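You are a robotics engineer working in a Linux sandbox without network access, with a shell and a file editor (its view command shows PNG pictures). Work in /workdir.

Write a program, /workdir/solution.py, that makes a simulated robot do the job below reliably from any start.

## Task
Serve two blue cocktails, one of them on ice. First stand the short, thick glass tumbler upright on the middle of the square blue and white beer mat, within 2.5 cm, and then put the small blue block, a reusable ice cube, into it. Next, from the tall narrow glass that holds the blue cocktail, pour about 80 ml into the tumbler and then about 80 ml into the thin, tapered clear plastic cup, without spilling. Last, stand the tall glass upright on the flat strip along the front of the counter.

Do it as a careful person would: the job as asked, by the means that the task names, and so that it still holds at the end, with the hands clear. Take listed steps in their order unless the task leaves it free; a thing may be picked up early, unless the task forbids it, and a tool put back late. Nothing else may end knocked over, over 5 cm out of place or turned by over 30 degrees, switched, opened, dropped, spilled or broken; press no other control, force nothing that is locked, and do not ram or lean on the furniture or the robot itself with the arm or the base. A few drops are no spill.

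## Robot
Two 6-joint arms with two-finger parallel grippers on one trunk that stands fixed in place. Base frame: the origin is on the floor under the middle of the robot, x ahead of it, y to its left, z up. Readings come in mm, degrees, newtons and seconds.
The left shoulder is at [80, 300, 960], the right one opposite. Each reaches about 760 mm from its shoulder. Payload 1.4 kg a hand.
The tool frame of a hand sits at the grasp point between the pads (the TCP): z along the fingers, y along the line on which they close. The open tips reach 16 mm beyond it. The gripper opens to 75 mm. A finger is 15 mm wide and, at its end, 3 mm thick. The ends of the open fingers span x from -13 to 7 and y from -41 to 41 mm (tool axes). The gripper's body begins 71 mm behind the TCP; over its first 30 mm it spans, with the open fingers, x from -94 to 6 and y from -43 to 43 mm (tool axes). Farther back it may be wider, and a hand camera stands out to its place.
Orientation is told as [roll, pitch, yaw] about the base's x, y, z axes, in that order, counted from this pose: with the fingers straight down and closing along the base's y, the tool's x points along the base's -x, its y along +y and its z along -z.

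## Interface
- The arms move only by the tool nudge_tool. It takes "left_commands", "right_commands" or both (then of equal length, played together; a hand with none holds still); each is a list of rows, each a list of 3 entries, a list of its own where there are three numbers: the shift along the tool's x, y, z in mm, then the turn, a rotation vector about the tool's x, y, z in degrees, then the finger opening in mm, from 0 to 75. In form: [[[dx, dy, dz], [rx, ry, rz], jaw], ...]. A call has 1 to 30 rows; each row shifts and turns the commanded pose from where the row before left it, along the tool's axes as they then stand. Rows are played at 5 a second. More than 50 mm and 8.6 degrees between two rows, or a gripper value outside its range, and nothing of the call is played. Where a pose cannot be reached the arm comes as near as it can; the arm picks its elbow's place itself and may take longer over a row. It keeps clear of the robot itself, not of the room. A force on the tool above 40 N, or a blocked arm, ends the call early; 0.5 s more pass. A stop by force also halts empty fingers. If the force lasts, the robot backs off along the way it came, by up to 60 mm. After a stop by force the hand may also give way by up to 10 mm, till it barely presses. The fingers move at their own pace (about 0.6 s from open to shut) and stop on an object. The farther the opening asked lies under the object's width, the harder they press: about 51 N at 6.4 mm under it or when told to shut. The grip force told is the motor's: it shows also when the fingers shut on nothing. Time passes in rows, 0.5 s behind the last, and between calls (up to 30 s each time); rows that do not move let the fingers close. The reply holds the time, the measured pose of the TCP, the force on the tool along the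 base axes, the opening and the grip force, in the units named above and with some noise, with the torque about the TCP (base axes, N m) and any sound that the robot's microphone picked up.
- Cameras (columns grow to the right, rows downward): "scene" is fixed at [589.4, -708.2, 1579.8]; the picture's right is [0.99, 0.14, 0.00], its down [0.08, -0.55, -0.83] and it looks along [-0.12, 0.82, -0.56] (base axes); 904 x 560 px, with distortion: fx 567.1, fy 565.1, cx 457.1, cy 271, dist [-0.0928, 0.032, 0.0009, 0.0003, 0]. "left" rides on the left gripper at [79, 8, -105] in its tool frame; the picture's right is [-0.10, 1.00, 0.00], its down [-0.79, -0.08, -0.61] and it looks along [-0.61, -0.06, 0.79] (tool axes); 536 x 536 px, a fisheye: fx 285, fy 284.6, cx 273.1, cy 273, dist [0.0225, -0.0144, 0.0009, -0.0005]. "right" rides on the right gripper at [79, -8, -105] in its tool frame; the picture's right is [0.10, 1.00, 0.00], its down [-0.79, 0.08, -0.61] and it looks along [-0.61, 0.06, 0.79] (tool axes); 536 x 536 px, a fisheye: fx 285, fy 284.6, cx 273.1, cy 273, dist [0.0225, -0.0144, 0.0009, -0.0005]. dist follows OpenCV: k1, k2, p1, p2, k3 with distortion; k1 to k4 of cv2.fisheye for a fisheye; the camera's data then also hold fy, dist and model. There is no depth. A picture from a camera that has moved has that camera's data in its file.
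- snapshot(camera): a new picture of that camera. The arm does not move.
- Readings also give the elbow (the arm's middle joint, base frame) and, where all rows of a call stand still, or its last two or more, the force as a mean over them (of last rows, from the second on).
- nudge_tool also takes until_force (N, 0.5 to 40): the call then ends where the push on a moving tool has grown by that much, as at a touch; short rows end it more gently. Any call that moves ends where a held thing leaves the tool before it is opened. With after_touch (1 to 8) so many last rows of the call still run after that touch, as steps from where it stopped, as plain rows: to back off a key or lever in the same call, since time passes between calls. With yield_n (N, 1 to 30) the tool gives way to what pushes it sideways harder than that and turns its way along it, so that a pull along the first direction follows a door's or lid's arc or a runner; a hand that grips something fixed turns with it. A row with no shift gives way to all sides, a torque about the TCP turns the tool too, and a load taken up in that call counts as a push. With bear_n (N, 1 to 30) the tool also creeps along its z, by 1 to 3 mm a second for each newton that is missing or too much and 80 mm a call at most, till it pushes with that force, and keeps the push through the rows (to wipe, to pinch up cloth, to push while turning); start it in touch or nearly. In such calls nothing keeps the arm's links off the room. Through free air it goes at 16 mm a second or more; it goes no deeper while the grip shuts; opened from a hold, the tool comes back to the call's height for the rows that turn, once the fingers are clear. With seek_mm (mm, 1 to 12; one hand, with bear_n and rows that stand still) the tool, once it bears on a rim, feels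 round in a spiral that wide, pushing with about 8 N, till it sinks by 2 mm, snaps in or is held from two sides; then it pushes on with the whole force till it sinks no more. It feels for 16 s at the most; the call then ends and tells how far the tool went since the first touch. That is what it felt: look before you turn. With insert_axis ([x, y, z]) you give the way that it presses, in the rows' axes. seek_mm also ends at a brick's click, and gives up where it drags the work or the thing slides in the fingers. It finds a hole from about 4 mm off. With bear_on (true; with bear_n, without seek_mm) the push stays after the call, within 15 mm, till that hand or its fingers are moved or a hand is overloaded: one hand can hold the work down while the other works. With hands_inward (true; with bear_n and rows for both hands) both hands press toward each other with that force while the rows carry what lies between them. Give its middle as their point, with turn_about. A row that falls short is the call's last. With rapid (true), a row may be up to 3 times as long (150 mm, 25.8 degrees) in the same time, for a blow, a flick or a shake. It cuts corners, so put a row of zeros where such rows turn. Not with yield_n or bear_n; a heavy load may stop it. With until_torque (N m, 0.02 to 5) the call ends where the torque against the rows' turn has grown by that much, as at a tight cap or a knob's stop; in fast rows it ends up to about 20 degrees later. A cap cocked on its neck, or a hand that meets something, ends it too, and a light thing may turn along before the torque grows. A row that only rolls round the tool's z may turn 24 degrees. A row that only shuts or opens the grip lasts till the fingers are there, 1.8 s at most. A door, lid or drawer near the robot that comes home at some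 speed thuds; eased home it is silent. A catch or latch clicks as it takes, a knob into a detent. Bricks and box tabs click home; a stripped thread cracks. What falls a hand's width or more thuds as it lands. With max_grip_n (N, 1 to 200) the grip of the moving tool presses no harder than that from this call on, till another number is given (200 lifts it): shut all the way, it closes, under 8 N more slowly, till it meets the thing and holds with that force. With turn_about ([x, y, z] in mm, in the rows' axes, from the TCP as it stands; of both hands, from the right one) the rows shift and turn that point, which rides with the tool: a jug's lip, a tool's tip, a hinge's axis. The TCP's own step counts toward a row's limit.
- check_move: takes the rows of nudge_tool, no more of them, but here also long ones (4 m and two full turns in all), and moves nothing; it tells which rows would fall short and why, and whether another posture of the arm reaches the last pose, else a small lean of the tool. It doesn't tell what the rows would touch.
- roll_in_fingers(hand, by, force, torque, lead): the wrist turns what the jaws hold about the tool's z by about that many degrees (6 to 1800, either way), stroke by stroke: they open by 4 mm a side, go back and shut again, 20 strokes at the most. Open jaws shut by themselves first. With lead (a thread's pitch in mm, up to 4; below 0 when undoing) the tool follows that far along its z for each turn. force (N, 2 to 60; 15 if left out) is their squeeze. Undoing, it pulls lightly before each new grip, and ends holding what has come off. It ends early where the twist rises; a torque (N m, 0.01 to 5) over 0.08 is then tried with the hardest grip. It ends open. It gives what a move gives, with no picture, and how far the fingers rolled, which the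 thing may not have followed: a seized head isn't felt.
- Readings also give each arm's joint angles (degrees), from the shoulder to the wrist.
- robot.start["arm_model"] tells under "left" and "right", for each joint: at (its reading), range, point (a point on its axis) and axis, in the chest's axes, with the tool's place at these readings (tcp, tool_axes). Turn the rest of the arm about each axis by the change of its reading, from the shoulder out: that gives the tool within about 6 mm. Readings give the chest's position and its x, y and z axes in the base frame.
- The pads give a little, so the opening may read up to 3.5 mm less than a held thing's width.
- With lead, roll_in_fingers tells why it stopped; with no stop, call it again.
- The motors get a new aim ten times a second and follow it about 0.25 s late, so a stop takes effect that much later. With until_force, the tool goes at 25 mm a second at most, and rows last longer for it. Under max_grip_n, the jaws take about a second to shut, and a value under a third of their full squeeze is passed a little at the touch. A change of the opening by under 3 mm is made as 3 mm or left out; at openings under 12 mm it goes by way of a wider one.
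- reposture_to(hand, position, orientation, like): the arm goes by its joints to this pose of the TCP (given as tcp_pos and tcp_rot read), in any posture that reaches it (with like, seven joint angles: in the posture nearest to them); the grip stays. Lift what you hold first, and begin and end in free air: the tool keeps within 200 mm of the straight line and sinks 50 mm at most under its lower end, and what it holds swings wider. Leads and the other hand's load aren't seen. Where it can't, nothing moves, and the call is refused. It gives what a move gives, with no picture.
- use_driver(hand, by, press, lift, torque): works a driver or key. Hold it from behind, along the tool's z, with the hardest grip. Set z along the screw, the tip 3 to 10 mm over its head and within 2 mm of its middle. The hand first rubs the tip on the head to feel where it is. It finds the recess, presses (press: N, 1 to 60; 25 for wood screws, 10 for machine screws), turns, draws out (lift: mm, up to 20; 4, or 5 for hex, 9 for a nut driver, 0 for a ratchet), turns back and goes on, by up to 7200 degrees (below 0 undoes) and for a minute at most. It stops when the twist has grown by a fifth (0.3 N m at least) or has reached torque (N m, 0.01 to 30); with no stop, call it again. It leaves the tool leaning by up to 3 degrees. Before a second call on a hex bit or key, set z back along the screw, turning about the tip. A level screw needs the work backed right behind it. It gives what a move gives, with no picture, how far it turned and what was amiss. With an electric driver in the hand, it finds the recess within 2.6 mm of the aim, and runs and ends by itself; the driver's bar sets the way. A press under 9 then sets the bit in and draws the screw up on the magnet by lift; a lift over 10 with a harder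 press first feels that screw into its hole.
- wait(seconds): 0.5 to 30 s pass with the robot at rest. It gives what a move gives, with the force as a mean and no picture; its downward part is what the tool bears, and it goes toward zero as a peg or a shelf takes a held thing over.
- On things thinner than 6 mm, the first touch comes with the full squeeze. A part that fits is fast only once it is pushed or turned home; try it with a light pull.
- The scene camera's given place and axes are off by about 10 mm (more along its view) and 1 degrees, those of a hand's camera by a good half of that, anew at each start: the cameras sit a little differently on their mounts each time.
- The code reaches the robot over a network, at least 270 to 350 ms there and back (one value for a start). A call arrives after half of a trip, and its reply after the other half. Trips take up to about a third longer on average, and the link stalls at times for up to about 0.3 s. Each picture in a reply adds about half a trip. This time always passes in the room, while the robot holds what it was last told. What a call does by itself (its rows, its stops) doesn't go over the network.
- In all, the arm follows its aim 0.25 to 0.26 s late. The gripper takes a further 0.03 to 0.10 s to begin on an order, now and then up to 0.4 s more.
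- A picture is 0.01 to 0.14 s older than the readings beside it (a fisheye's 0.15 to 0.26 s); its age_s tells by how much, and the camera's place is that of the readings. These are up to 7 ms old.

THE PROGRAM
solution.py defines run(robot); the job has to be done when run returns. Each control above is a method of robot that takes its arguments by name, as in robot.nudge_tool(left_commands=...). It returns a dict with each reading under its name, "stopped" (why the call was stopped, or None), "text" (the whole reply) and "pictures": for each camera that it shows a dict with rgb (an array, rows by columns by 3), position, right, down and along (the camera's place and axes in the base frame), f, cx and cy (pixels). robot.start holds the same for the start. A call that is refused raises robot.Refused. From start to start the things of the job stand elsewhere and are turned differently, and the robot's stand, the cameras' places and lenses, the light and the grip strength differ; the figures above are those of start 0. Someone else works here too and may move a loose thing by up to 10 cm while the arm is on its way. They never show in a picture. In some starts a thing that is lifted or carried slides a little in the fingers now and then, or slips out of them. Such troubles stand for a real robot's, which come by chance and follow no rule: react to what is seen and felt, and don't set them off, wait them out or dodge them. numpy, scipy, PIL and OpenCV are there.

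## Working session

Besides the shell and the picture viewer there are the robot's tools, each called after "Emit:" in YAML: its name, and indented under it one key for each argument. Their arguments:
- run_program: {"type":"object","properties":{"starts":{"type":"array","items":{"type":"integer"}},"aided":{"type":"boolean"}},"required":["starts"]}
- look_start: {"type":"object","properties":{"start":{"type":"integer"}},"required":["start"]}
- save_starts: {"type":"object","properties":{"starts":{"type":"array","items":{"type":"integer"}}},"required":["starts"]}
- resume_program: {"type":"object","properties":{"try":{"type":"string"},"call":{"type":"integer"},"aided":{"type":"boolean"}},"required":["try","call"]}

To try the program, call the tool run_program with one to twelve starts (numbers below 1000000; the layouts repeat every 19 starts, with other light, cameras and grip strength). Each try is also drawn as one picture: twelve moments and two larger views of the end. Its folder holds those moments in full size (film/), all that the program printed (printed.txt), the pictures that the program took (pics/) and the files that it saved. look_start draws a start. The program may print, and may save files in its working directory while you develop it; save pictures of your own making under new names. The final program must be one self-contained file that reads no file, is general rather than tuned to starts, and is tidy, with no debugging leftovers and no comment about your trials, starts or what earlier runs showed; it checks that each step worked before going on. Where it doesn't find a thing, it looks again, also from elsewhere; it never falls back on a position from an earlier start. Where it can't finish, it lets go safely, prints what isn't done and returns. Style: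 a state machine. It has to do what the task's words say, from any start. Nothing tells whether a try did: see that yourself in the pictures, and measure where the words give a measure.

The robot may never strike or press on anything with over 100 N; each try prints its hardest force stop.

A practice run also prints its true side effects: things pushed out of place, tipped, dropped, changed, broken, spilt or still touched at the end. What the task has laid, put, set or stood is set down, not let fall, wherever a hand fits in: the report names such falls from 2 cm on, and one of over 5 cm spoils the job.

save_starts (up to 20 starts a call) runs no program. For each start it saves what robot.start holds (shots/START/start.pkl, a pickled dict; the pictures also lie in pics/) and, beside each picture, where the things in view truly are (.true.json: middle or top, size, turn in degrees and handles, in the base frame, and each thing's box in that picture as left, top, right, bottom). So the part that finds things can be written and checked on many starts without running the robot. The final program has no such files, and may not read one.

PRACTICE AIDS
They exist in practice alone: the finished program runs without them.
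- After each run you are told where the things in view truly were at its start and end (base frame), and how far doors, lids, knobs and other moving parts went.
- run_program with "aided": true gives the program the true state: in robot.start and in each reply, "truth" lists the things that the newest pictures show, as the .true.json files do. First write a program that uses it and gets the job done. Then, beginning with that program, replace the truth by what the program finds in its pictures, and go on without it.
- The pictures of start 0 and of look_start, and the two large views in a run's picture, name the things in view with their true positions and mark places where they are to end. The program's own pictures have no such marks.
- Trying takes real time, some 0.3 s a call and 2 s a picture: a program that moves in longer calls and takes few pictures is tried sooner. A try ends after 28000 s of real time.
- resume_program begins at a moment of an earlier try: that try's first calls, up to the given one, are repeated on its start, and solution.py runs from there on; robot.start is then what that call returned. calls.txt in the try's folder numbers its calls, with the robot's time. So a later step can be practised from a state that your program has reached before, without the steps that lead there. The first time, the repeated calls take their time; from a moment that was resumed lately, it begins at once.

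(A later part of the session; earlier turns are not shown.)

```bash
cd /workdir && python3 - <<'EOF'
p='src/k_job.py'; s=open(p).read()
s=s.replace('''    def cube_placing(self, hand, load):
        return self.planner.placing(hand, load, [self.world.top("tumbler") - 45 * UP], ["tumbler"])

    def take_cube(self):
        self.take("cube", lambda hand, load: self.cube_placing(hand, load)[1])
''','''    def cube_placing(self, hand, load, tips=(0, 3, 6)):
        """The pose for the cube in the tumbler, and its comfort. Tipping the cube lets the arm reach farther."""
        feet, options = [self.world.top("tumbler") - 45 * UP], []
        for tip in tips:
            tipped = load._replace(axes=turn([0, tip, 0]) @ load.axes)
            pose, comfort = self.planner.placing(hand, tipped, feet, ["tumbler"])
            options.append((pose, min(comfort, 0.5) if tip else comfort))
        return max(options, key=lambda option: option[1])

    def take_cube(self):
        self.take("cube", lambda hand, load: self.cube_placing(hand, load, (0, 3))[1])
''')
open(p,'w').write(s)
EOF
cd dev; cat > reach2.py <<'EOF'
import sys; sys.path.insert(0,'/workdir/dev')
from truepose import *
m=module()
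d,T=shot(6); TR={n:tplace(T[NM[n]]) for n in m.SHAPES}
class R: start=d; Refused=KeyError
J=m.Job(R()); W=J.world; W.confirmed=set(m.SHAPES); h=J.crew.hands[1]
for pitch in (44,52,56):
  place=np.r_[500,0,900,0.]; P,A,pp=m.grasp_poses('cube',place,0.)
  i=[i for i in np.flatnonzero(pp==pitch) if abs(m.bearing(A[i][:,1])-90)<1][0]
  h.load=load=m.Load('cube',(place[:3]-P[i])@A[i],A[i].T,pitch,44.4)
  for dx in (-100,-40,0,15,25,35,45,55,65):
    W.put('tumbler',TR['mat']+[dx,0,0,0],3)
    (p,ax),c=J.cube_placing(h,load)
    hover=W.top('tumbler')+12*m.UP-ax@load.foot,ax
    dep=J.room_for_fingers(hover,51.4)
    if c>-2: print(pitch,dx,'comfort %.1f'%c,'tilt %.1f'%load.tilt(ax),'pitch %.1f'%np.degrees(np.arccos(-ax[2,2])),'depth %.1f'%dep,'fall %.1f'%(W.top('tumbler')[2]+12+2-dep-914))
EOF
python3 reach2.py
```

```text
44 -100 comfort 10.0 tilt 0.0 pitch 44.0 depth 62.3 fall 29.7
44 -40 comfort 0.5 tilt 3.0 pitch 47.0 depth 59.9 fall 32.1
52 -100 comfort 10.0 tilt 0.0 pitch 52.0 depth 58.9 fall 33.1
52 -40 comfort 10.0 tilt 0.0 pitch 52.0 depth 58.9 fall 33.1
52 0 comfort 0.5 tilt 3.0 pitch 55.0 depth 57.5 fall 34.5
52 15 comfort 0.5 tilt 3.0 pitch 55.0 depth 57.5 fall 34.5
52 25 comfort 0.5 tilt 6.0 pitch 58.0 depth 55.4 fall 36.6
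52 35 comfort 0.5 tilt 6.0 pitch 58.0 depth 55.4 fall 36.6
56 -100 comfort 10.0 tilt 0.0 pitch 56.0 depth 57.1 fall 34.9
56 -40 comfort 10.0 tilt 0.0 pitch 56.0 depth 57.1 fall 34.9
56 0 comfort 10.0 tilt 0.0 pitch 56.0 depth 57.1 fall 34.9
56 15 comfort 8.0 tilt 0.0 pitch 56.0 depth 57.1 fall 34.9
56 25 comfort 0.5 tilt 3.0 pitch 59.0 depth 55.1 fall 36.9
56 35 comfort 0.5 tilt 3.0 pitch 59.0 depth 55.1 fall 36.9
56 45 comfort 0.5 tilt 6.0 pitch 62.0 depth 53.8 fall 38.2
56 55 comfort 0.5 tilt 6.0 pitch 62.0 depth 53.8 fall 38.2
```

```bash
cd /workdir/dev; export OMP_NUM_THREADS=1 OPENBLAS_NUM_THREADS=1; (N=1 P=0.1 timeout 560 python3 -u fuzz.py 0 95 > /tmp/f1.txt 2>&1 & N=1 P=0.5 timeout 560 python3 -u fuzz.py 95 171 > /tmp/f2.txt 2>&1; wait); cat /tmp/f1.txt /tmp/f2.txt
```

```text
2 97 note: aside 1 ['lower_cube'] steps 32 shifts 0
6 101 note: aside 2 ['lower_cube', 'lower_cube'] steps 33 shifts 1
15 110 note: aside 0 [] steps 41 shifts 1
8 122 note: aside 0 [] steps 47 shifts 0
```

```bash
cd /workdir && cat src/*.py > solution.py && python3 -m py_compile solution.py && awk 'length>120' solution.py | wc -l; grep -n -E "instrument|pickle|open\(" solution.py; cp solution.py /tmp/sol_027.py; rm -rf /tmp/src_027; cp -r src /tmp/src_027; cd dev; OMP_NUM_THREADS=1 python3 fake.py 0 6 8 15 18 2>&1 | grep -v look
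```

```text
0
Poured into the tumbler: 78 ml
Poured into the cup: 80 ml
6 t 231 pics 32 cpu 2.7 ['tumbler:l60', 'cube:r56', 'fall 30', 'glass:r75'] setbacks 0 {'tumbler': 78, 'cup': 80} 
Poured into the tumbler: 78 ml
Poured into the cup: 80 ml
8 t 228 pics 32 cpu 2.6 ['tumbler:l51', 'cube:l52', 'fall 28', 'glass:r75'] setbacks 0 {'tumbler': 78, 'cup': 80} 
Poured into the tumbler: 78 ml
Poured into the cup: 80 ml
15 t 260 pics 34 cpu 3.1 ['tumbler:l51', 'glass:l75', 'cube:l52', 'fall 28', 'glass:r75'] setbacks 0 {'tumbler': 78, 'cup': 80} 
Poured into the tumbler: 78 ml
Poured into the cup: 80 ml
18 t 209 pics 32 cpu 3.4 ['tumbler:r48', 'cube:r52', 'fall 28', 'glass:r75'] setbacks 0 {'tumbler': 78, 'cup': 80} 
```

Emit:
run_program:
  starts: [10014,10016,10017,10019,10020,10021,10023,10024,10025,10027,10028,10031]

```text
start 10014: the program ran to its end; ended at 432 s after 192 calls; force stops 0; side effects: none; picture: runs/027_start10014/film.png
truly, at the start (base frame, mm): tumbler middle [538.0, 125.0, 946.0], turned -54.0 degrees; beer mat middle [560.0, -88.0, 901.0], turned -93.0 degrees; small block middle [466.0, -113.0, 922.0], turned -47.0 degrees; tall glass middle [478.0, -308.0, 975.0], turned 36.0 degrees; plastic cup middle [700.0, -255.0, 933.0], turned -90.0 degrees; counter front strip top [510.0, 150.0, 900.0], turned -90.0 degrees; fifth lane key middle [403.0, -255.0, 775.0], slid to -0.0 (shut 0.0, open 5.0); third lane key middle [403.0, 236.0, 775.0], slid to -0.0 (shut 0.0, open 5.0); second lane key middle [403.0, 471.0, 775.0], slid to -0.0 (shut 0.0, open 5.0); fourth lane key middle [403.0, -7.0, 775.0], slid to -0.0 (shut 0.0, open 5.0); sixth lane key middle [403.0, -498.0, 775.0], slid to -0.0 (shut 0.0, open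 5.0); fifth cup carrier middle [701.0, -255.0, 886.0], slid to 334.8 (shut 0.0, open 335.0); first lane key middle [403.0, 712.0, 775.0], slid to -0.0 (shut 0.0, open 5.0)
truly, at the end (base frame, mm): tumbler middle [560.0, -90.0, 948.0], turned -114.0 degrees; beer mat middle [560.0, -90.0, 901.0], turned -94.0 degrees; small block middle [560.0, -89.0, 936.0], turned -70.0 degrees; tall glass middle [520.0, -333.0, 975.0], turned -4.0 degrees; plastic cup middle [700.0, -253.0, 933.0], turned -89.0 degrees; counter front strip top [510.0, 150.0, 900.0], turned -90.0 degrees; fifth lane key middle [403.0, -255.0, 775.0], slid to -0.0 (shut 0.0, open 5.0); sixth lane key middle [403.0, -498.0, 775.0], slid to -0.0 (shut 0.0, open 5.0); fifth cup carrier middle [701.0, -255.0, 886.0], slid to 334.8 (shut 0.0, open 335.0)
truly, parts that move: fifth lane key slides from 0 (shut) to 5 (open) mm: -0 at the start, -0 to -0 on the way, -0 at the end; third lane key slides from 0 (shut) to 5 (open) mm: -0 at the start, -0 to -0 on the way, -0 at the end; second lane key slides from 0 (shut) to 5 (open) mm: -0 at the start, -0 to -0 on the way, -0 at the end; fourth lane key slides from 0 (shut) to 5 (open) mm: -0 at the start, -0 to -0 on the way, -0 at the end; sixth lane key slides from 0 (shut) to 5 (open) mm: -0 at the start, -0 to -0 on the way, -0 at the end; fifth cup carrier slides from 0 (shut) to 335 (open) mm: 334.8 at the start, 334.8 to 334.8 on the way, 334.8 at the end; first lane key slides from 0 (shut) to 5 (open) mm: -0 at the start, -0 to -0 on the way, -0 at the end; sixth cup carrier slides from 0 (shut) to 377 (open) mm: 0 at the start, 0 to 0 on the way, 0 at the end
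Setback: the tumbler slid in the fingers
Poured into the tumbler: 81 ml
Poured into the cup: 74 ml

start 10016: the program ran to its end; ended at 385 s after 171 calls; force stops 0; side effects: none; picture: runs/027_start10016/film.png
truly, at the start (base frame, mm): tumbler middle [580.0, -33.0, 946.0], turned 65.0 degrees; beer mat middle [598.0, -153.0, 901.0], turned -112.0 degrees; small block middle [428.0, -219.0, 922.0], turned -167.0 degrees; tall glass middle [526.0, -380.0, 975.0], turned 35.0 degrees; plastic cup middle [700.0, -355.0, 933.0], turned -90.0 degrees; counter front strip top [510.0, 50.0, 900.0], turned -90.0 degrees; fifth lane key middle [403.0, -355.0, 775.0], slid to -0.0 (shut 0.0, open 5.0); second lane key middle [403.0, 371.0, 775.0], slid to -0.0 (shut 0.0, open 5.0); third lane key middle [403.0, 136.0, 775.0], slid to -0.0 (shut 0.0, open 5.0); fourth lane key middle [403.0, -107.0, 775.0], slid to -0.0 (shut 0.0, open 5.0); sixth lane key middle [403.0, -598.0, 775.0], slid to -0.0 (shut 0.0, open 5.0); first lane key middle [403.0, 612.0, 775.0], slid to -0.0 (shut 0.0, open 5.0); fifth cup carrier middle [701.0, -355.0, 886.0], slid to 334.8 (shut 0.0, open 335.0)
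truly, at the end (base frame, mm): tumbler middle [596.0, -151.0, 948.0], turned 54.0 degrees; beer mat middle [598.0, -153.0, 901.0], turned -112.0 degrees; tall glass middle [543.0, -416.0, 975.0], turned -9.0 degrees; plastic cup middle [701.0, -353.0, 933.0], turned -89.0 degrees; counter front strip top [510.0, 50.0, 900.0], turned -90.0 degrees; fifth lane key middle [403.0, -355.0, 775.0], slid to -0.0 (shut 0.0, open 5.0); second lane key middle [403.0, 371.0, 775.0], slid to -0.0 (shut 0.0, open 5.0); sixth lane key middle [403.0, -598.0, 775.0], slid to -0.0 (shut 0.0, open 5.0); third lane key middle [403.0, 136.0, 775.0], slid to -0.0 (shut 0.0, open 5.0); first lane key middle [403.0, 612.0, 775.0], slid to -0.0 (shut 0.0, open 5.0); fourth lane key middle [403.0, -107.0, 775.0], slid to -0.0 (shut 0.0, open 5.0); fifth cup carrier middle [701.0, -355.0, 886.0], slid to 334.8 (shut 0.0, open 335.0)
truly, parts that move: fifth lane key slides from 0 (shut) to 5 (open) mm: -0 at the start, -0 to -0 on the way, -0 at the end; second lane key slides from 0 (shut) to 5 (open) mm: -0 at the start, -0 to -0 on the way, -0 at the end; third lane key slides from 0 (shut) to 5 (open) mm: -0 at the start, -0 to -0 on the way, -0 at the end; fourth lane key slides from 0 (shut) to 5 (open) mm: -0 at the start, -0 to -0 on the way, -0 at the end; sixth lane key slides from 0 (shut) to 5 (open) mm: -0 at the start, -0 to -0 on the way, -0 at the end; first lane key slides from 0 (shut) to 5 (open) mm: -0 at the start, -0 to -0 on the way, -0 at the end; fifth cup carrier slides from 0 (shut) to 335 (open) mm: 334.8 at the start, 334.8 to 334.8 on the way, 334.8 at the end; fourth cup carrier slides from 0 (shut) to 319 (open) mm: 0 at the start, 0 to 0 on the way, 0 at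 the end
Poured into the tumbler: 79 ml
Poured into the cup: 75 ml

start 10017: the program ran to its end; ended at 372 s after 169 calls; force stops 0; side effects: none; picture: runs/027_start10017/film.png
truly, at the start (base frame, mm): tumbler middle [585.0, 71.0, 946.0], turned -19.0 degrees; beer mat middle [480.0, -211.0, 901.0], turned 4.0 degrees; small block middle [543.0, -113.0, 922.0], turned -67.0 degrees; tall glass middle [566.0, -443.0, 975.0], turned -123.0 degrees; plastic cup middle [700.0, -255.0, 933.0], turned -90.0 degrees; counter front strip top [510.0, 150.0, 900.0], turned -90.0 degrees; fifth lane key middle [403.0, -255.0, 775.0], slid to -0.0 (shut 0.0, open 5.0); third lane key middle [403.0, 236.0, 775.0], slid to -0.0 (shut 0.0, open 5.0); second lane key middle [403.0, 471.0, 775.0], slid to -0.0 (shut 0.0, open 5.0); sixth lane key middle [403.0, -498.0, 775.0], slid to -0.0 (shut 0.0, open 5.0); fourth lane key middle [403.0, -7.0, 775.0], slid to -0.0 (shut 0.0, open 5.0); fifth cup carrier middle [701.0, -255.0, 886.0], slid to 334.8 (shut 0.0, open 335.0); first lane key middle [403.0, 712.0, 775.0], slid to -0.0 (shut 0.0, open 5.0)
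truly, at the end (base frame, mm): tumbler middle [475.0, -215.0, 948.0], turned -51.0 degrees; beer mat middle [480.0, -211.0, 901.0], turned 4.0 degrees; small block middle [475.0, -215.0, 936.0], turned -68.0 degrees; tall glass middle [542.0, -392.0, 975.0], turned -133.0 degrees; plastic cup middle [700.0, -253.0, 933.0], turned -90.0 degrees; counter front strip top [510.0, 150.0, 900.0], turned -90.0 degrees; fifth lane key middle [403.0, -255.0, 775.0], slid to -0.0 (shut 0.0, open 5.0); sixth lane key middle [403.0, -498.0, 775.0], slid to -0.0 (shut 0.0, open 5.0); fifth cup carrier middle [701.0, -255.0, 886.0], slid to 334.8 (shut 0.0, open 335.0)
truly, parts that move: fifth lane key slides from 0 (shut) to 5 (open) mm: -0 at the start, -0 to -0 on the way, -0 at the end; third lane key slides from 0 (shut) to 5 (open) mm: -0 at the start, -0 to -0 on the way, -0 at the end; second lane key slides from 0 (shut) to 5 (open) mm: -0 at the start, -0 to -0 on the way, -0 at the end; sixth lane key slides from 0 (shut) to 5 (open) mm: -0 at the start, -0 to -0 on the way, -0 at the end; fourth lane key slides from 0 (shut) to 5 (open) mm: -0 at the start, -0 to -0 on the way, -0 at the end; fifth cup carrier slides from 0 (shut) to 335 (open) mm: 334.8 at the start, 334.8 to 334.8 on the way, 334.8 at the end; first lane key slides from 0 (shut) to 5 (open) mm: -0 at the start, -0 to -0 on the way, -0 at the end; fourth cup carrier slides from 0 (shut) to 319 (open) mm: 0 at the start, 0 to 0 on the way, 0 at the end
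Poured into the tumbler: 81 ml
Poured into the cup: 83 ml

start 10019: the program ran to its end; ended at 334 s after 148 calls; force stops 0; side effects: none; picture: runs/027_start10019/film.png
truly, at the start (base frame, mm): tumbler middle [580.0, 238.0, 946.0], turned -51.0 degrees; beer mat middle [621.0, -45.0, 901.0], turned 125.0 degrees; small block middle [460.0, 74.0, 922.0], turned 81.0 degrees; tall glass middle [505.0, -168.0, 975.0], turned 85.0 degrees; plastic cup middle [700.0, -205.0, 933.0], turned -90.0 degrees; counter front strip top [510.0, 200.0, 900.0], turned -90.0 degrees; third lane key middle [403.0, 286.0, 775.0], slid to -0.0 (shut 0.0, open 5.0); fifth lane key middle [403.0, -205.0, 775.0], slid to -0.0 (shut 0.0, open 5.0); sixth lane key middle [403.0, -448.0, 775.0], slid to -0.0 (shut 0.0, open 5.0); second lane key middle [403.0, 521.0, 775.0], slid to -0.0 (shut 0.0, open 5.0); fourth lane key middle [403.0, 43.0, 775.0], slid to -0.0 (shut 0.0, open 5.0); fifth cup carrier middle [701.0, -205.0, 886.0], slid to 334.8 (shut 0.0, open 335.0)
truly, at the end (base frame, mm): tumbler middle [628.0, -44.0, 948.0], turned -102.0 degrees; beer mat middle [621.0, -45.0, 901.0], turned 125.0 degrees; tall glass middle [542.0, -299.0, 975.0], turned 54.0 degrees; plastic cup middle [701.0, -203.0, 933.0], turned -89.0 degrees; counter front strip top [510.0, 200.0, 900.0], turned -90.0 degrees; sixth lane key middle [403.0, -448.0, 775.0], slid to -0.0 (shut 0.0, open 5.0); fifth lane key middle [403.0, -205.0, 775.0], slid to -0.0 (shut 0.0, open 5.0); fifth cup carrier middle [701.0, -205.0, 886.0], slid to 334.8 (shut 0.0, open 335.0); fourth lane key middle [403.0, 43.0, 775.0], slid to -0.0 (shut 0.0, open 5.0)
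truly, parts that move: third lane key slides from 0 (shut) to 5 (open) mm: -0 at the start, -0 to -0 on the way, -0 at the end; fifth lane key slides from 0 (shut) to 5 (open) mm: -0 at the start, -0 to -0 on the way, -0 at the end; sixth lane key slides from 0 (shut) to 5 (open) mm: -0 at the start, -0 to -0 on the way, -0 at the end; second lane key slides from 0 (shut) to 5 (open) mm: -0 at the start, -0 to -0 on the way, -0 at the end; fourth lane key slides from 0 (shut) to 5 (open) mm: -0 at the start, -0 to -0 on the way, -0 at the end; fifth cup carrier slides from 0 (shut) to 335 (open) mm: 334.8 at the start, 334.8 to 334.8 on the way, 334.8 at the end; fourth cup carrier slides from 0 (shut) to 319 (open) mm: 0 at the start, 0 to 0 on the way, 0 at the end; sixth cup carrier slides from 0 (shut) to 377 (open) mm: 0 at the start, 0 to 0 on the way, 0 at the end
Poured into the tumbler: 86 ml
Poured into the cup: 78 ml

start 10020: the program ran to its end; ended at 339 s after 142 calls; force stops 0; side effects: none; picture: runs/027_start10020/film.png
truly, at the start (base frame, mm): tumbler middle [541.0, 225.0, 946.0], turned 121.0 degrees; beer mat middle [491.0, -47.0, 901.0], turned -142.0 degrees; small block middle [433.0, 148.0, 922.0], turned 81.0 degrees; tall glass middle [508.0, -268.0, 975.0], turned -146.0 degrees; plastic cup middle [700.0, -205.0, 933.0], turned -90.0 degrees; counter front strip top [510.0, 200.0, 900.0], turned -90.0 degrees; third lane key middle [403.0, 286.0, 775.0], slid to -0.0 (shut 0.0, open 5.0); fifth lane key middle [403.0, -205.0, 775.0], slid to -0.0 (shut 0.0, open 5.0); sixth lane key middle [403.0, -448.0, 775.0], slid to -0.0 (shut 0.0, open 5.0); second lane key middle [403.0, 521.0, 775.0], slid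 to -0.0 (shut 0.0, open 5.0); fourth lane key middle [403.0, 43.0, 775.0], slid to -0.0 (shut 0.0, open 5.0); fifth cup carrier middle [701.0, -205.0, 886.0], slid to 334.8 (shut 0.0, open 335.0)
truly, at the end (base frame, mm): tumbler middle [486.0, -48.0, 948.0], turned 71.0 degrees; beer mat middle [491.0, -47.0, 901.0], turned -142.0 degrees; small block middle [486.0, -48.0, 936.0], turned 51.0 degrees; tall glass middle [514.0, -297.0, 975.0], turned -127.0 degrees; plastic cup middle [700.0, -203.0, 933.0], turned -90.0 degrees; counter front strip top [510.0, 200.0, 900.0], turned -90.0 degrees; sixth lane key middle [403.0, -448.0, 775.0], slid to -0.0 (shut 0.0, open 5.0); fifth lane key middle [403.0, -205.0, 775.0], slid to -0.0 (shut 0.0, open 5.0); fourth lane key middle [403.0, 43.0, 775.0], slid to -0.0 (shut 0.0, open 5.0)
truly, parts that move: third lane key slides from 0 (shut) to 5 (open) mm: -0 at the start, -0 to -0 on the way, -0 at the end; fifth lane key slides from 0 (shut) to 5 (open) mm: -0 at the start, -0 to -0 on the way, -0 at the end; sixth lane key slides from 0 (shut) to 5 (open) mm: -0 at the start, -0 to -0 on the way, -0 at the end; second lane key slides from 0 (shut) to 5 (open) mm: -0 at the start, -0 to -0 on the way, -0 at the end; fourth lane key slides from 0 (shut) to 5 (open) mm: -0 at the start, -0 to -0 on the way, -0 at the end; fifth cup carrier slides from 0 (shut) to 335 (open) mm: 334.8 at the start, 334.8 to 334.8 on the way, 334.8 at the end; sixth cup carrier slides from 0 (shut) to 377 (open) mm: 0 at the start, 0 to 0 on the way, 0 at the end
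Poured into the tumbler: 76 ml
Poured into the cup: 76 ml

start 10021: the program ran to its end; ended at 353 s after 148 calls; force stops 0; side effects: none; picture: runs/027_start10021/film.png
truly, at the start (base frame, mm): tumbler middle [507.0, 293.0, 946.0], turned -108.0 degrees; beer mat middle [625.0, 74.0, 901.0], turned -111.0 degrees; small block middle [405.0, 222.0, 922.0], turned -81.0 degrees; tall glass middle [517.0, -165.0, 975.0], turned 86.0 degrees; plastic cup middle [700.0, -305.0, 933.0], turned -90.0 degrees; counter front strip top [510.0, 100.0, 900.0], turned -90.0 degrees; fifth lane key middle [403.0, -305.0, 775.0], slid to -0.0 (shut 0.0, open 5.0); second lane key middle [403.0, 421.0, 775.0], slid to -0.0 (shut 0.0, open 5.0); third lane key middle [403.0, 186.0, 775.0], slid to -0.0 (shut 0.0, open 5.0); fourth lane key middle [403.0, -57.0, 775.0], slid to -0.0 (shut 0.0, open 5.0); sixth lane key middle [403.0, -548.0, 775.0], slid to -0.0 (shut 0.0, open 5.0); first lane key middle [403.0, 662.0, 775.0], slid to -0.0 (shut 0.0, open 5.0); fifth cup carrier middle [701.0, -305.0, 886.0], slid to 334.8 (shut 0.0, open 335.0)
truly, at the end (base frame, mm): tumbler middle [625.0, 70.0, 948.0], turned -136.0 degrees; beer mat middle [625.0, 74.0, 901.0], turned -111.0 degrees; tall glass middle [540.0, -238.0, 975.0], turned 108.0 degrees; plastic cup middle [700.0, -308.0, 933.0], turned -90.0 degrees; counter front strip top [510.0, 100.0, 900.0], turned -90.0 degrees; fifth lane key middle [403.0, -305.0, 775.0], slid to -0.0 (shut 0.0, open 5.0); sixth lane key middle [403.0, -548.0, 775.0], slid to -0.0 (shut 0.0, open 5.0); fifth cup carrier middle [701.0, -305.0, 886.0], slid to 334.8 (shut 0.0, open 335.0); fourth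 lane key middle [403.0, -57.0, 775.0], slid to -0.0 (shut 0.0, open 5.0)
truly, parts that move: fifth lane key slides from 0 (shut) to 5 (open) mm: -0 at the start, -0 to -0 on the way, -0 at the end; second lane key slides from 0 (shut) to 5 (open) mm: -0 at the start, -0 to -0 on the way, -0 at the end; third lane key slides from 0 (shut) to 5 (open) mm: -0 at the start, -0 to -0 on the way, -0 at the end; fourth lane key slides from 0 (shut) to 5 (open) mm: -0 at the start, -0 to -0 on the way, -0 at the end; sixth lane key slides from 0 (shut) to 5 (open) mm: -0 at the start, -0 to -0 on the way, -0 at the end; first lane key slides from 0 (shut) to 5 (open) mm: -0 at the start, -0 to -0 on the way, -0 at the end; fifth cup carrier slides from 0 (shut) to 335 (open) mm: 334.8 at the start, 334.8 to 334.8 on the way, 334.8 at the end; third cup carrier slides from 0 (shut) to 318 (open) mm: 0 at the start, 0 to 0 on the way, 0 at the end
Poured into the tumbler: 78 ml
Poured into the cup: 73 ml

start 10023: the program ran to its end; ended at 436 s after 192 calls; force stops 0; side effects: none; picture: runs/027_start10023/film.png
truly, at the start (base frame, mm): tumbler middle [600.0, 243.0, 946.0], turned -43.0 degrees; beer mat middle [543.0, 113.0, 901.0], turned 174.0 degrees; small block middle [436.0, 240.0, 922.0], turned -60.0 degrees; tall glass middle [420.0, -33.0, 975.0], turned 103.0 degrees; plastic cup middle [700.0, -305.0, 933.0], turned -90.0 degrees; counter front strip top [510.0, 100.0, 900.0], turned -90.0 degrees; fifth lane key middle [403.0, -305.0, 775.0], slid to -0.0 (shut 0.0, open 5.0); third lane key middle [403.0, 186.0, 775.0], slid to -0.0 (shut 0.0, open 5.0); second lane key middle [403.0, 421.0, 775.0], slid to -0.0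 (shut 0.0, open 5.0); fourth lane key middle [403.0, -57.0, 775.0], slid to -0.0 (shut 0.0, open 5.0); sixth lane key middle [403.0, -548.0, 775.0], slid to -0.0 (shut 0.0, open 5.0); first lane key middle [403.0, 662.0, 775.0], slid to -0.0 (shut 0.0, open 5.0); fifth cup carrier middle [701.0, -305.0, 886.0], slid to 334.8 (shut 0.0, open 335.0)
truly, at the end (base frame, mm): tumbler middle [537.0, 111.0, 948.0], turned -83.0 degrees; beer mat middle [543.0, 113.0, 901.0], turned 174.0 degrees; small block middle [537.0, 111.0, 936.0], turned -21.0 degrees; tall glass middle [522.0, -368.0, 975.0], turned 94.0 degrees; plastic cup middle [702.0, -304.0, 933.0], turned -89.0 degrees; counter front strip top [510.0, 100.0, 900.0], turned -90.0 degrees; fifth lane key middle [403.0, -305.0, 775.0], slid to -0.0 (shut 0.0, open 5.0); sixth lane key middle [403.0, -548.0, 775.0], slid to -0.0 (shut 0.0, open 5.0); fifth cup carrier middle [701.0, -305.0, 886.0], slid to 334.8 (shut 0.0, open 335.0); fourth lane key middle [403.0, -57.0, 775.0], slid to -0.0 (shut 0.0, open 5.0)
truly, parts that move: fifth lane key slides from 0 (shut) to 5 (open) mm: -0 at the start, -0 to -0 on the way, -0 at the end; third lane key slides from 0 (shut) to 5 (open) mm: -0 at the start, -0 to -0 on the way, -0 at the end; second lane key slides from 0 (shut) to 5 (open) mm: -0 at the start, -0 to -0 on the way, -0 at the end; fourth lane key slides from 0 (shut) to 5 (open) mm: -0 at the start, -0 to -0 on the way, -0 at the end; sixth lane key slides from 0 (shut) to 5 (open) mm: -0 at the start, -0 to -0 on the way, -0 at the end; first lane key slides from 0 (shut) to 5 (open) mm: -0 at the start, -0 to -0 on the way, -0 at the end; fifth cup carrier slides from 0 (shut) to 335 (open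) mm: 334.8 at the start, 334.8 to 334.8 on the way, 334.8 at the end; fourth cup carrier slides from 0 (shut) to 319 (open) mm: 0 at the start, 0 to 0 on the way, 0 at the end
Setback: the right hand was stopped: stopped in row 15 (right hand): the held thing left the tool; the commanded pose is now the measured one
Poured into the tumbler: 79 ml
Poured into the cup: 78 ml

start 10024: the program ran to its end; ended at 331 s after 145 calls; force stops 0; side effects: none; picture: runs/027_start10024/film.png
truly, at the start (base frame, mm): tumbler middle [425.0, 164.0, 946.0], turned 15.0 degrees; beer mat middle [579.0, -35.0, 901.0], turned 162.0 degrees; small block middle [425.0, -79.0, 922.0], turned 69.0 degrees; tall glass middle [552.0, -323.0, 975.0], turned -142.0 degrees; plastic cup middle [650.0, -155.0, 933.0], turned -90.0 degrees; counter front strip top [460.0, 250.0, 900.0], turned -90.0 degrees; third lane key middle [353.0, 336.0, 775.0], slid to -0.0 (shut 0.0, open 5.0); sixth lane key middle [353.0, -398.0, 775.0], slid to -0.0 (shut 0.0, open 5.0); fourth lane key middle [353.0, 93.0, 775.0], slid to -0.0 (shut 0.0, open 5.0); second lane key middle [353.0, 571.0, 775.0], slid to -0.0 (shut 0.0, open 5.0); fifth lane key middle [353.0, -155.0, 775.0], slid to -0.0 (shut 0.0, open 5.0)
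truly, at the end (base frame, mm): tumbler middle [582.0, -37.0, 948.0], turned 11.0 degrees; beer mat middle [579.0, -35.0, 901.0], turned 162.0 degrees; small block middle [583.0, -37.0, 936.0], turned 117.0 degrees; tall glass middle [510.0, -271.0, 975.0], turned -173.0 degrees; plastic cup middle [650.0, -155.0, 933.0], turned -90.0 degrees; counter front strip top [460.0, 250.0, 900.0], turned -90.0 degrees; sixth lane key middle [353.0, -398.0, 775.0], slid to -0.0 (shut 0.0, open 5.0); fifth lane key middle [353.0, -155.0, 775.0], slid to -0.0 (shut 0.0, open 5.0); fourth lane key middle [353.0, 93.0, 775.0], slid to -0.0 (shut 0.0, open 5.0); fifth cup carrier middle [651.0, -155.0, 886.0], slid to 334.8 (shut 0.0, open 335.0)
truly, parts that move: third lane key slides from 0 (shut) to 5 (open) mm: -0 at the start, -0 to -0 on the way, -0 at the end; sixth lane key slides from 0 (shut) to 5 (open) mm: -0 at the start, -0 to -0 on the way, -0 at the end; fourth lane key slides from 0 (shut) to 5 (open) mm: -0 at the start, -0 to -0 on the way, -0 at the end; second lane key slides from 0 (shut) to 5 (open) mm: -0 at the start, -0 to -0 on the way, -0 at the end; fifth lane key slides from 0 (shut) to 5 (open) mm: -0 at the start, -0 to -0 on the way, -0 at the end; fifth cup carrier slides from 0 (shut) to 335 (open) mm: 334.8 at the start, 334.8 to 334.8 on the way, 334.8 at the end; fourth cup carrier slides from 0 (shut) to 319 (open) mm: 0 at the start, 0 to 0 on the way, 0 at the end; sixth cup carrier slides from 0 (shut) to 377 (open) mm: 0 at the start, 0 to 0 on the way, 0 at the end
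Poured into the tumbler: 80 ml
Poured into the cup: 76 ml

start 10025: the program ran to its end; ended at 337 s after 144 calls; force stops 0; side effects: none; picture: runs/027_start10025/film.png
truly, at the start (base frame, mm): tumbler middle [458.0, 192.0, 946.0], turned -11.0 degrees; beer mat middle [497.0, -107.0, 901.0], turned -93.0 degrees; small block middle [454.0, 39.0, 922.0], turned 146.0 degrees; tall glass middle [491.0, -251.0, 975.0], turned 2.0 degrees; plastic cup middle [700.0, -255.0, 933.0], turned -90.0 degrees; counter front strip top [510.0, 150.0, 900.0], turned -90.0 degrees; fifth lane key middle [403.0, -255.0, 775.0], slid to -0.0 (shut 0.0, open 5.0); third lane key middle [403.0, 236.0, 775.0], slid to -0.0 (shut 0.0, open 5.0); second lane key middle [403.0, 471.0, 775.0], slid to -0.0 (shut 0.0, open 5.0); sixth lane key middle [403.0, -498.0, 775.0], slid to -0.0 (shut 0.0, open 5.0); fourth lane key middle [403.0, -7.0, 775.0], slid to -0.0 (shut 0.0, open 5.0); fifth cup carrier middle [701.0, -255.0, 886.0], slid to 334.8 (shut 0.0, open 335.0); first lane key middle [403.0, 712.0, 775.0], slid to -0.0 (shut 0.0, open 5.0)
truly, at the end (base frame, mm): tumbler middle [497.0, -109.0, 948.0], turned -81.0 degrees; beer mat middle [497.0, -107.0, 901.0], turned -93.0 degrees; tall glass middle [498.0, -324.0, 975.0], turned -31.0 degrees; plastic cup middle [700.0, -253.0, 933.0], turned -90.0 degrees; counter front strip top [510.0, 150.0, 900.0], turned -90.0 degrees; fifth lane key middle [403.0, -255.0, 775.0], slid to -0.0 (shut 0.0, open 5.0); sixth lane key middle [403.0, -498.0, 775.0], slid to -0.0 (shut 0.0, open 5.0); fifth cup carrier middle [701.0, -255.0, 886.0], slid to 334.8 (shut 0.0, open 335.0)
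truly, parts that move: fifth lane key slides from 0 (shut) to 5 (open) mm: -0 at the start, -0 to -0 on the way, -0 at the end; third lane key slides from 0 (shut) to 5 (open) mm: -0 at the start, -0 to -0 on the way, -0 at the end; second lane key slides from 0 (shut) to 5 (open) mm: -0 at the start, -0 to -0 on the way, -0 at the end; sixth lane key slides from 0 (shut) to 5 (open) mm: -0 at the start, -0 to -0 on the way, -0 at the end; fourth lane key slides from 0 (shut) to 5 (open) mm: -0 at the start, -0 to -0 on the way, -0 at the end; fifth cup carrier slides from 0 (shut) to 335 (open) mm: 334.8 at the start, 334.8 to 334.8 on the way, 334.8 at the end; first lane key slides from 0 (shut) to 5 (open) mm: -0 at the start, -0 to -0 on the way, -0 at the end; sixth cup carrier slides from 0 (shut) to 377 (open) mm: 0 at the start, 0 to 0 on the way, 0 at the end
Poured into the tumbler: 80 ml
Poured into the cup: 80 ml

start 10027: the program ran to its end; ended at 329 s after 144 calls; force stops 0; side effects: none; picture: runs/027_start10027/film.png
truly, at the start (base frame, mm): tumbler middle [604.0, 99.0, 946.0], turned 27.0 degrees; beer mat middle [509.0, -51.0, 901.0], turned 177.0 degrees; small block middle [421.0, 172.0, 922.0], turned 21.0 degrees; tall glass middle [422.0, -181.0, 975.0], turned 113.0 degrees; plastic cup middle [700.0, -205.0, 933.0], turned -90.0 degrees; counter front strip top [510.0, 200.0, 900.0], turned -90.0 degrees; third lane key middle [403.0, 286.0, 775.0], slid to -0.0 (shut 0.0, open 5.0); fifth lane key middle [403.0, -205.0, 775.0], slid to -0.0 (shut 0.0, open 5.0); sixth lane key middle [403.0, -448.0, 775.0], slid to -0.0 (shut 0.0, open 5.0); second lane key middle [403.0, 521.0, 775.0], slid to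 -0.0 (shut 0.0, open 5.0); fourth lane key middle [403.0, 43.0, 775.0], slid to -0.0 (shut 0.0, open 5.0); fifth cup carrier middle [701.0, -205.0, 886.0], slid to 334.8 (shut 0.0, open 335.0)
truly, at the end (base frame, mm): tumbler middle [506.0, -52.0, 948.0], turned 4.0 degrees; beer mat middle [509.0, -51.0, 901.0], turned 177.0 degrees; small block middle [506.0, -52.0, 936.0], turned -39.0 degrees; tall glass middle [512.0, -295.0, 975.0], turned 109.0 degrees; plastic cup middle [700.0, -203.0, 933.0], turned -90.0 degrees; counter front strip top [510.0, 200.0, 900.0], turned -90.0 degrees; sixth lane key middle [403.0, -448.0, 775.0], slid to -0.0 (shut 0.0, open 5.0); fifth lane key middle [403.0, -205.0, 775.0], slid to -0.0 (shut 0.0, open 5.0); fifth cup carrier middle [701.0, -205.0, 886.0], slid to 334.8 (shut 0.0, open 335.0)
truly, parts that move: third lane key slides from 0 (shut) to 5 (open) mm: -0 at the start, -0 to -0 on the way, -0 at the end; fifth lane key slides from 0 (shut) to 5 (open) mm: -0 at the start, -0 to -0 on the way, -0 at the end; sixth lane key slides from 0 (shut) to 5 (open) mm: -0 at the start, -0 to -0 on the way, -0 at the end; second lane key slides from 0 (shut) to 5 (open) mm: -0 at the start, -0 to -0 on the way, -0 at the end; fourth lane key slides from 0 (shut) to 5 (open) mm: -0 at the start, -0 to -0 on the way, -0 at the end; fifth cup carrier slides from 0 (shut) to 335 (open) mm: 334.8 at the start, 334.8 to 334.8 on the way, 334.8 at the end; fourth cup carrier slides from 0 (shut) to 319 (open) mm: 0 at the start, 0 to 0 on the way, 0 at the end; sixth cup carrier slides from 0 (shut) to 377 (open) mm: 0 at the start, 0 to 0 on the way, 0 at the end
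Poured into the tumbler: 83 ml
Poured into the cup: 82 ml

start 10028: the program ran to its end; ended at 304 s after 138 calls; force stops 0; side effects: glass tipped; glass was dropped, not set down; picture: runs/027_start10028/film.png
truly, at the start (base frame, mm): tumbler middle [602.0, 187.0, 946.0], turned 28.0 degrees; beer mat middle [597.0, 12.0, 901.0], turned -176.0 degrees; small block middle [476.0, 92.0, 922.0], turned -26.0 degrees; tall glass middle [459.0, -1.0, 975.0], turned 139.0 degrees; plastic cup middle [700.0, -305.0, 933.0], turned -90.0 degrees; counter front strip top [510.0, 100.0, 900.0], turned -90.0 degrees; fifth lane key middle [403.0, -305.0, 775.0], slid to -0.0 (shut 0.0, open 5.0); third lane key middle [403.0, 186.0, 775.0], slid to -0.0 (shut 0.0, open 5.0); second lane key middle [403.0, 421.0, 775.0], slid to -0.0 (shut 0.0, open 5.0); fourth lane key middle [403.0, -57.0, 775.0], slid to -0.0 (shut 0.0, open 5.0); sixth lane key middle [403.0, -548.0, 775.0], slid to -0.0 (shut 0.0, open 5.0); first lane key middle [403.0, 662.0, 775.0], slid to -0.0 (shut 0.0, open 5.0); fifth cup carrier middle [701.0, -305.0, 886.0], slid to 334.8 (shut 0.0, open 335.0)
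truly, at the end (base frame, mm): tumbler middle [647.0, 204.0, 938.0], turned -19.0 degrees; beer mat middle [597.0, 12.0, 901.0], turned -176.0 degrees; small block middle [476.0, 92.0, 922.0], turned -26.0 degrees; tall glass middle [459.0, -1.0, 975.0], turned 139.0 degrees; plastic cup middle [700.0, -305.0, 933.0], turned -90.0 degrees; counter front strip top [510.0, 100.0, 900.0], turned -90.0 degrees; fifth lane key middle [403.0, -305.0, 775.0], slid to -0.0 (shut 0.0, open 5.0); second lane key middle [403.0, 421.0, 775.0], slid to -0.0 (shut 0.0, open 5.0); sixth lane key middle [403.0, -548.0, 775.0], slid to -0.0 (shut 0.0, open 5.0); third lane key middle [403.0, 186.0, 775.0], slid to -0.0 (shut 0.0, open 5.0); fifth cup carrier middle [701.0, -305.0, 886.0], slid to 334.8 (shut 0.0, open 335.0); first lane key middle [403.0, 662.0, 775.0], slid to -0.0 (shut 0.0, open 5.0); fourth lane key middle [403.0, -57.0, 775.0], slid to -0.0 (shut 0.0, open 5.0)
truly, parts that move: fifth lane key slides from 0 (shut) to 5 (open) mm: -0 at the start, -0 to -0 on the way, -0 at the end; third lane key slides from 0 (shut) to 5 (open) mm: -0 at the start, -0 to -0 on the way, -0 at the end; second lane key slides from 0 (shut) to 5 (open) mm: -0 at the start, -0 to -0 on the way, -0 at the end; fourth lane key slides from 0 (shut) to 5 (open) mm: -0 at the start, -0 to -0 on the way, -0 at the end; sixth lane key slides from 0 (shut) to 5 (open) mm: -0 at the start, -0 to -0 on the way, -0 at the end; first lane key slides from 0 (shut) to 5 (open) mm: -0 at the start, -0 to -0 on the way, -0 at the end; fifth cup carrier slides from 0 (shut) to 335 (open) mm: 334.8 at the start, 334.8 to 334.8 on the way, 334.8 at the end; third cup carrier slides from 0 (shut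) to 318 (open) mm: 0 at the start, 0 to 0 on the way, 0 at the end
Setback: the left hand was stopped: stopped in row 9 (left hand): the held thing left the tool; the commanded pose is now the measured one
The tumbler can't be found
The tumbler can't be found
The tumbler can't be found
Poured into the tumbler: 0 ml
Poured into the cup: 0 ml
Not done: standing the tumbler on the mat
Not done: putting the ice cube into the tumbler
Not done: pouring into the tumbler
Not done: pouring into the cup
Not done: standing the tall glass on the strip

start 10031: the program ran to its end; ended at 331 s after 142 calls; force stops 0; side effects: none; picture: runs/027_start10031/film.png
truly, at the start (base frame, mm): tumbler middle [485.0, 86.0, 946.0], turned 155.0 degrees; beer mat middle [596.0, -48.0, 901.0], turned 105.0 degrees; small block middle [426.0, -49.0, 922.0], turned 56.0 degrees; tall glass middle [570.0, -196.0, 975.0], turned 93.0 degrees; plastic cup middle [700.0, -305.0, 933.0], turned -90.0 degrees; counter front strip top [510.0, 100.0, 900.0], turned -90.0 degrees; fifth lane key middle [403.0, -305.0, 775.0], slid to -0.0 (shut 0.0, open 5.0); third lane key middle [403.0, 186.0, 775.0], slid to -0.0 (shut 0.0, open 5.0); second lane key middle [403.0, 421.0, 775.0], slid to -0.0 (shut 0.0, open 5.0); fourth lane key middle [403.0, -57.0, 775.0], slid to -0.0 (shut 0.0, open 5.0); sixth lane key middle [403.0, -548.0, 775.0], slid to -0.0 (shut 0.0, open 5.0); first lane key middle [403.0, 662.0, 775.0], slid to -0.0 (shut 0.0, open 5.0); fifth cup carrier middle [701.0, -305.0, 886.0], slid to 334.8 (shut 0.0, open 335.0)
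truly, at the end (base frame, mm): tumbler middle [597.0, -49.0, 948.0], turned 142.0 degrees; beer mat middle [596.0, -48.0, 901.0], turned 105.0 degrees; small block middle [597.0, -49.0, 936.0], turned 123.0 degrees; tall glass middle [541.0, -363.0, 975.0], turned 46.0 degrees; plastic cup middle [700.0, -304.0, 933.0], turned -89.0 degrees; counter front strip top [510.0, 100.0, 900.0], turned -90.0 degrees; fifth lane key middle [403.0, -305.0, 775.0], slid to -0.0 (shut 0.0, open 5.0); second lane key middle [403.0, 421.0, 775.0], slid to -0.0 (shut 0.0, open 5.0); sixth lane key middle [403.0, -548.0, 775.0], slid to -0.0 (shut 0.0, open 5.0); third lane key middle [403.0, 186.0, 775.0], slid to -0.0 (shut 0.0, open 5.0); fifth cup carrier middle [701.0, -305.0, 886.0], slid to 334.8 (shut 0.0, open 335.0); first lane key middle [403.0, 662.0, 775.0], slid to -0.0 (shut 0.0, open 5.0); fourth lane key middle [403.0, -57.0, 775.0], slid to -0.0 (shut 0.0, open 5.0)
truly, parts that move: fifth lane key slides from 0 (shut) to 5 (open) mm: -0 at the start, -0 to -0 on the way, -0 at the end; third lane key slides from 0 (shut) to 5 (open) mm: -0 at the start, -0 to -0 on the way, -0 at the end; second lane key slides from 0 (shut) to 5 (open) mm: -0 at the start, -0 to -0 on the way, -0 at the end; fourth lane key slides from 0 (shut) to 5 (open) mm: -0 at the start, -0 to -0 on the way, -0 at the end; sixth lane key slides from 0 (shut) to 5 (open) mm: -0 at the start, -0 to -0 on the way, -0 at the end; first lane key slides from 0 (shut) to 5 (open) mm: -0 at the start, -0 to -0 on the way, -0 at the end; fifth cup carrier slides from 0 (shut) to 335 (open) mm: 334.8 at the start, 334.8 to 334.8 on the way, 334.8 at the end; fourth cup carrier slides from 0 (shut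) to 319 (open) mm: 0 at the start, 0 to 0 on the way, 0 at the end
Poured into the tumbler: 74 ml
Poured into the cup: 77 ml
```

```bash
cd /workdir; python3 dev/ends.py runs/027_*; cp /tmp/a.png /tmp/ends027.png; grep -n -B12 -A8 reposture runs/027_start10028/calls.txt | cut -c1-60 | tr '\n' ';'; ls runs/027_start10028/pics | grep png | head -30 | tr '\n' ' '
```

```text
15-15 37.2 s nudge_tool;16-16 38.5 s nudge_tool;17-17 41.7 s nudge_tool;18-18 42.1 s snapshot;19-19 44.5 s nudge_tool;20-20 44.8 s snapshot;21-21 47.7 s nudge_tool;22-22 49.1 s nudge_tool;23-23 52.2 s nudge_tool;24-24 52.5 s snapshot;25-25 54.5 s nudge_tool;26-26 57.0 s nudge_tool;27:27 58.1 s reposture_to;28-28 59.5 s wait;29-29 62.1 s nudge_tool;30-30 63.4 s nudge_tool;31-31 63.7 s snapshot;32-32 65.2 s snapshot;33-33 70.2 s nudge_tool;34-34 73.6 s nudge_tool;35-35 74.0 s snapshot;000_left.png 000_right.png 000_scene.png 002_left.png 005_right.png 006_scene.png 009_right.png 011_right.png 014_right.png 017_right.png 018_scene.png 023_left.png 026_left.png 031_left.png 040_scene.png 041_left.png 045_right.png 048_right.png 050_right.png 053_right.png 054_right.png 057_right.png 059_right.png 062_right.png 066_left.png 070_right.png 072_right.png 075_right.png 079_left.png 082_right.png 
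```

View /tmp/ends027.png

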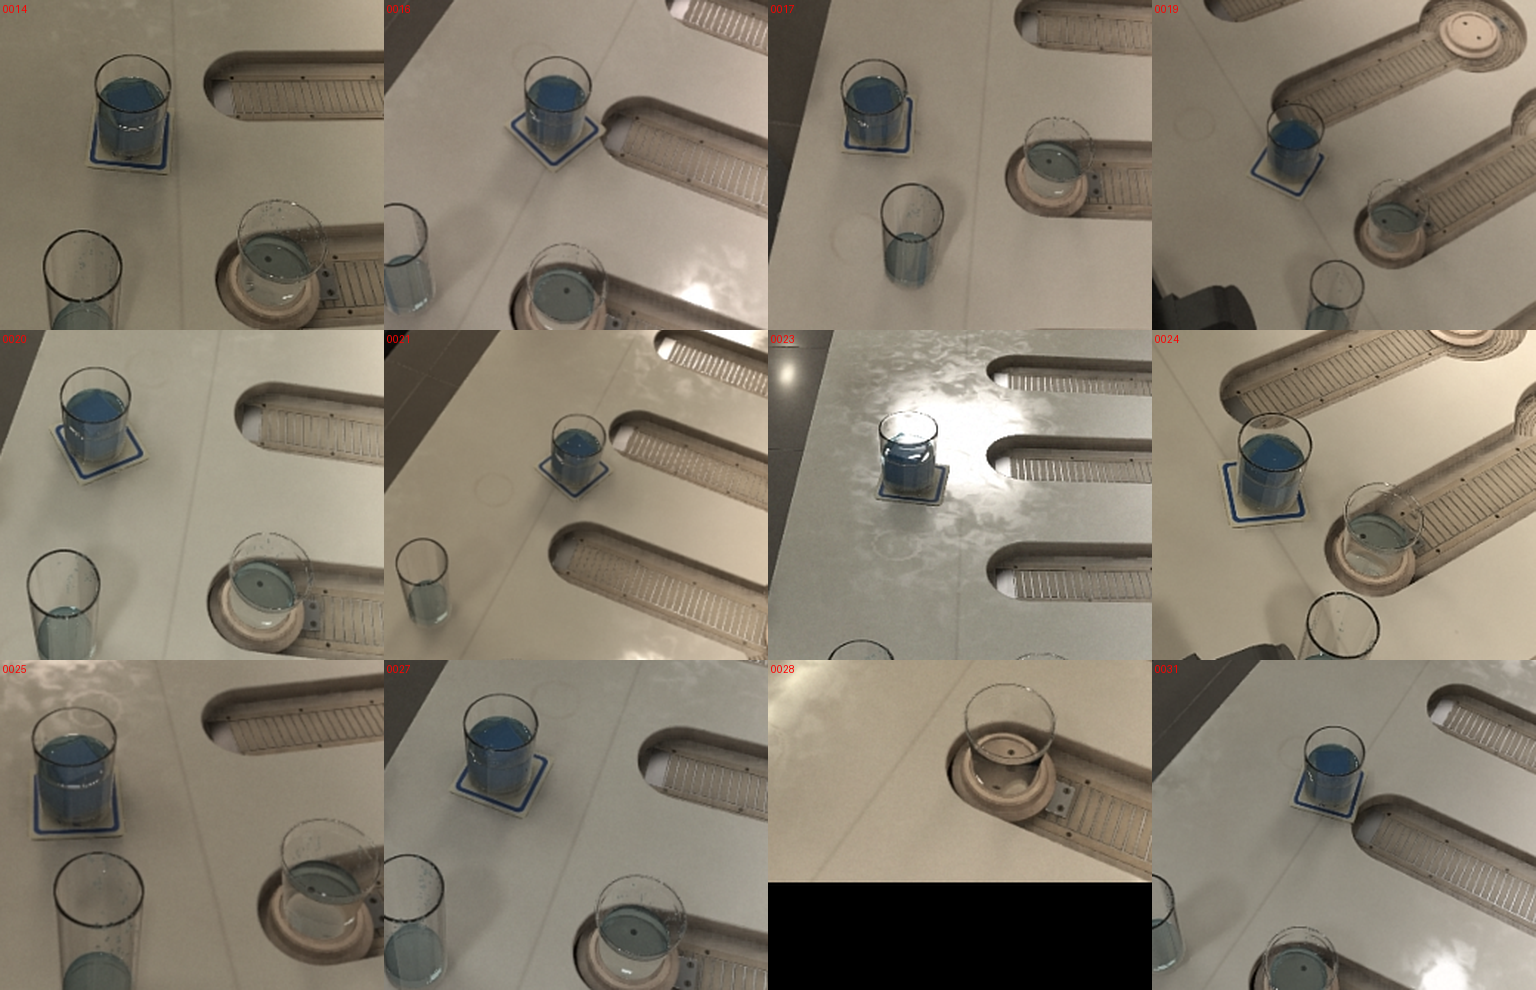

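```bash
cd /workdir && python3 dev/rs.py runs/027_start10028 | head -8; python3 - <<'EOF'
from PIL import Image
d='/workdir/runs/027_start10028/pics/'
ims=[Image.open(d+n).convert('RGB') for n in ('026_left.png','031_left.png','041_left.png')]
sc=Image.open(d+'040_scene.png').convert('RGB'); s0=Image.open(d+'018_scene.png').convert('RGB')
W=Image.new('RGB',(1608,536+498))
for i,im in enumerate(ims): W.paste(im,(536*i,0))
W.paste(s0.resize((804,498)),(0,536)); W.paste(sc.resize((804,498)),(804,536)); W.save('/tmp/a.png')
EOF
```

```text
000_left.png [306.7 298.  885.2] pitch 0.4 az -0.3
002_left.png [ 310.8  366.2 1070. ] pitch 23.9 az 15.1
023_left.png [ 562.   250.4 1081.2] pitch 42.9 az 14.6
026_left.png [ 598.   223.4 1042.8] pitch 50.6 az 13.0
031_left.png [ 594.7  221.  1007.3] pitch 50.6 az 13.3
041_left.png [ 606.8   97.5 1127.9] pitch 57.7 az -9.9
066_left.png [ 629.9  352.4 1122.2] pitch 64.8 az -4.1
079_left.png [ 436.2  245.2 1057.5] pitch 29.1 az 14.0
```

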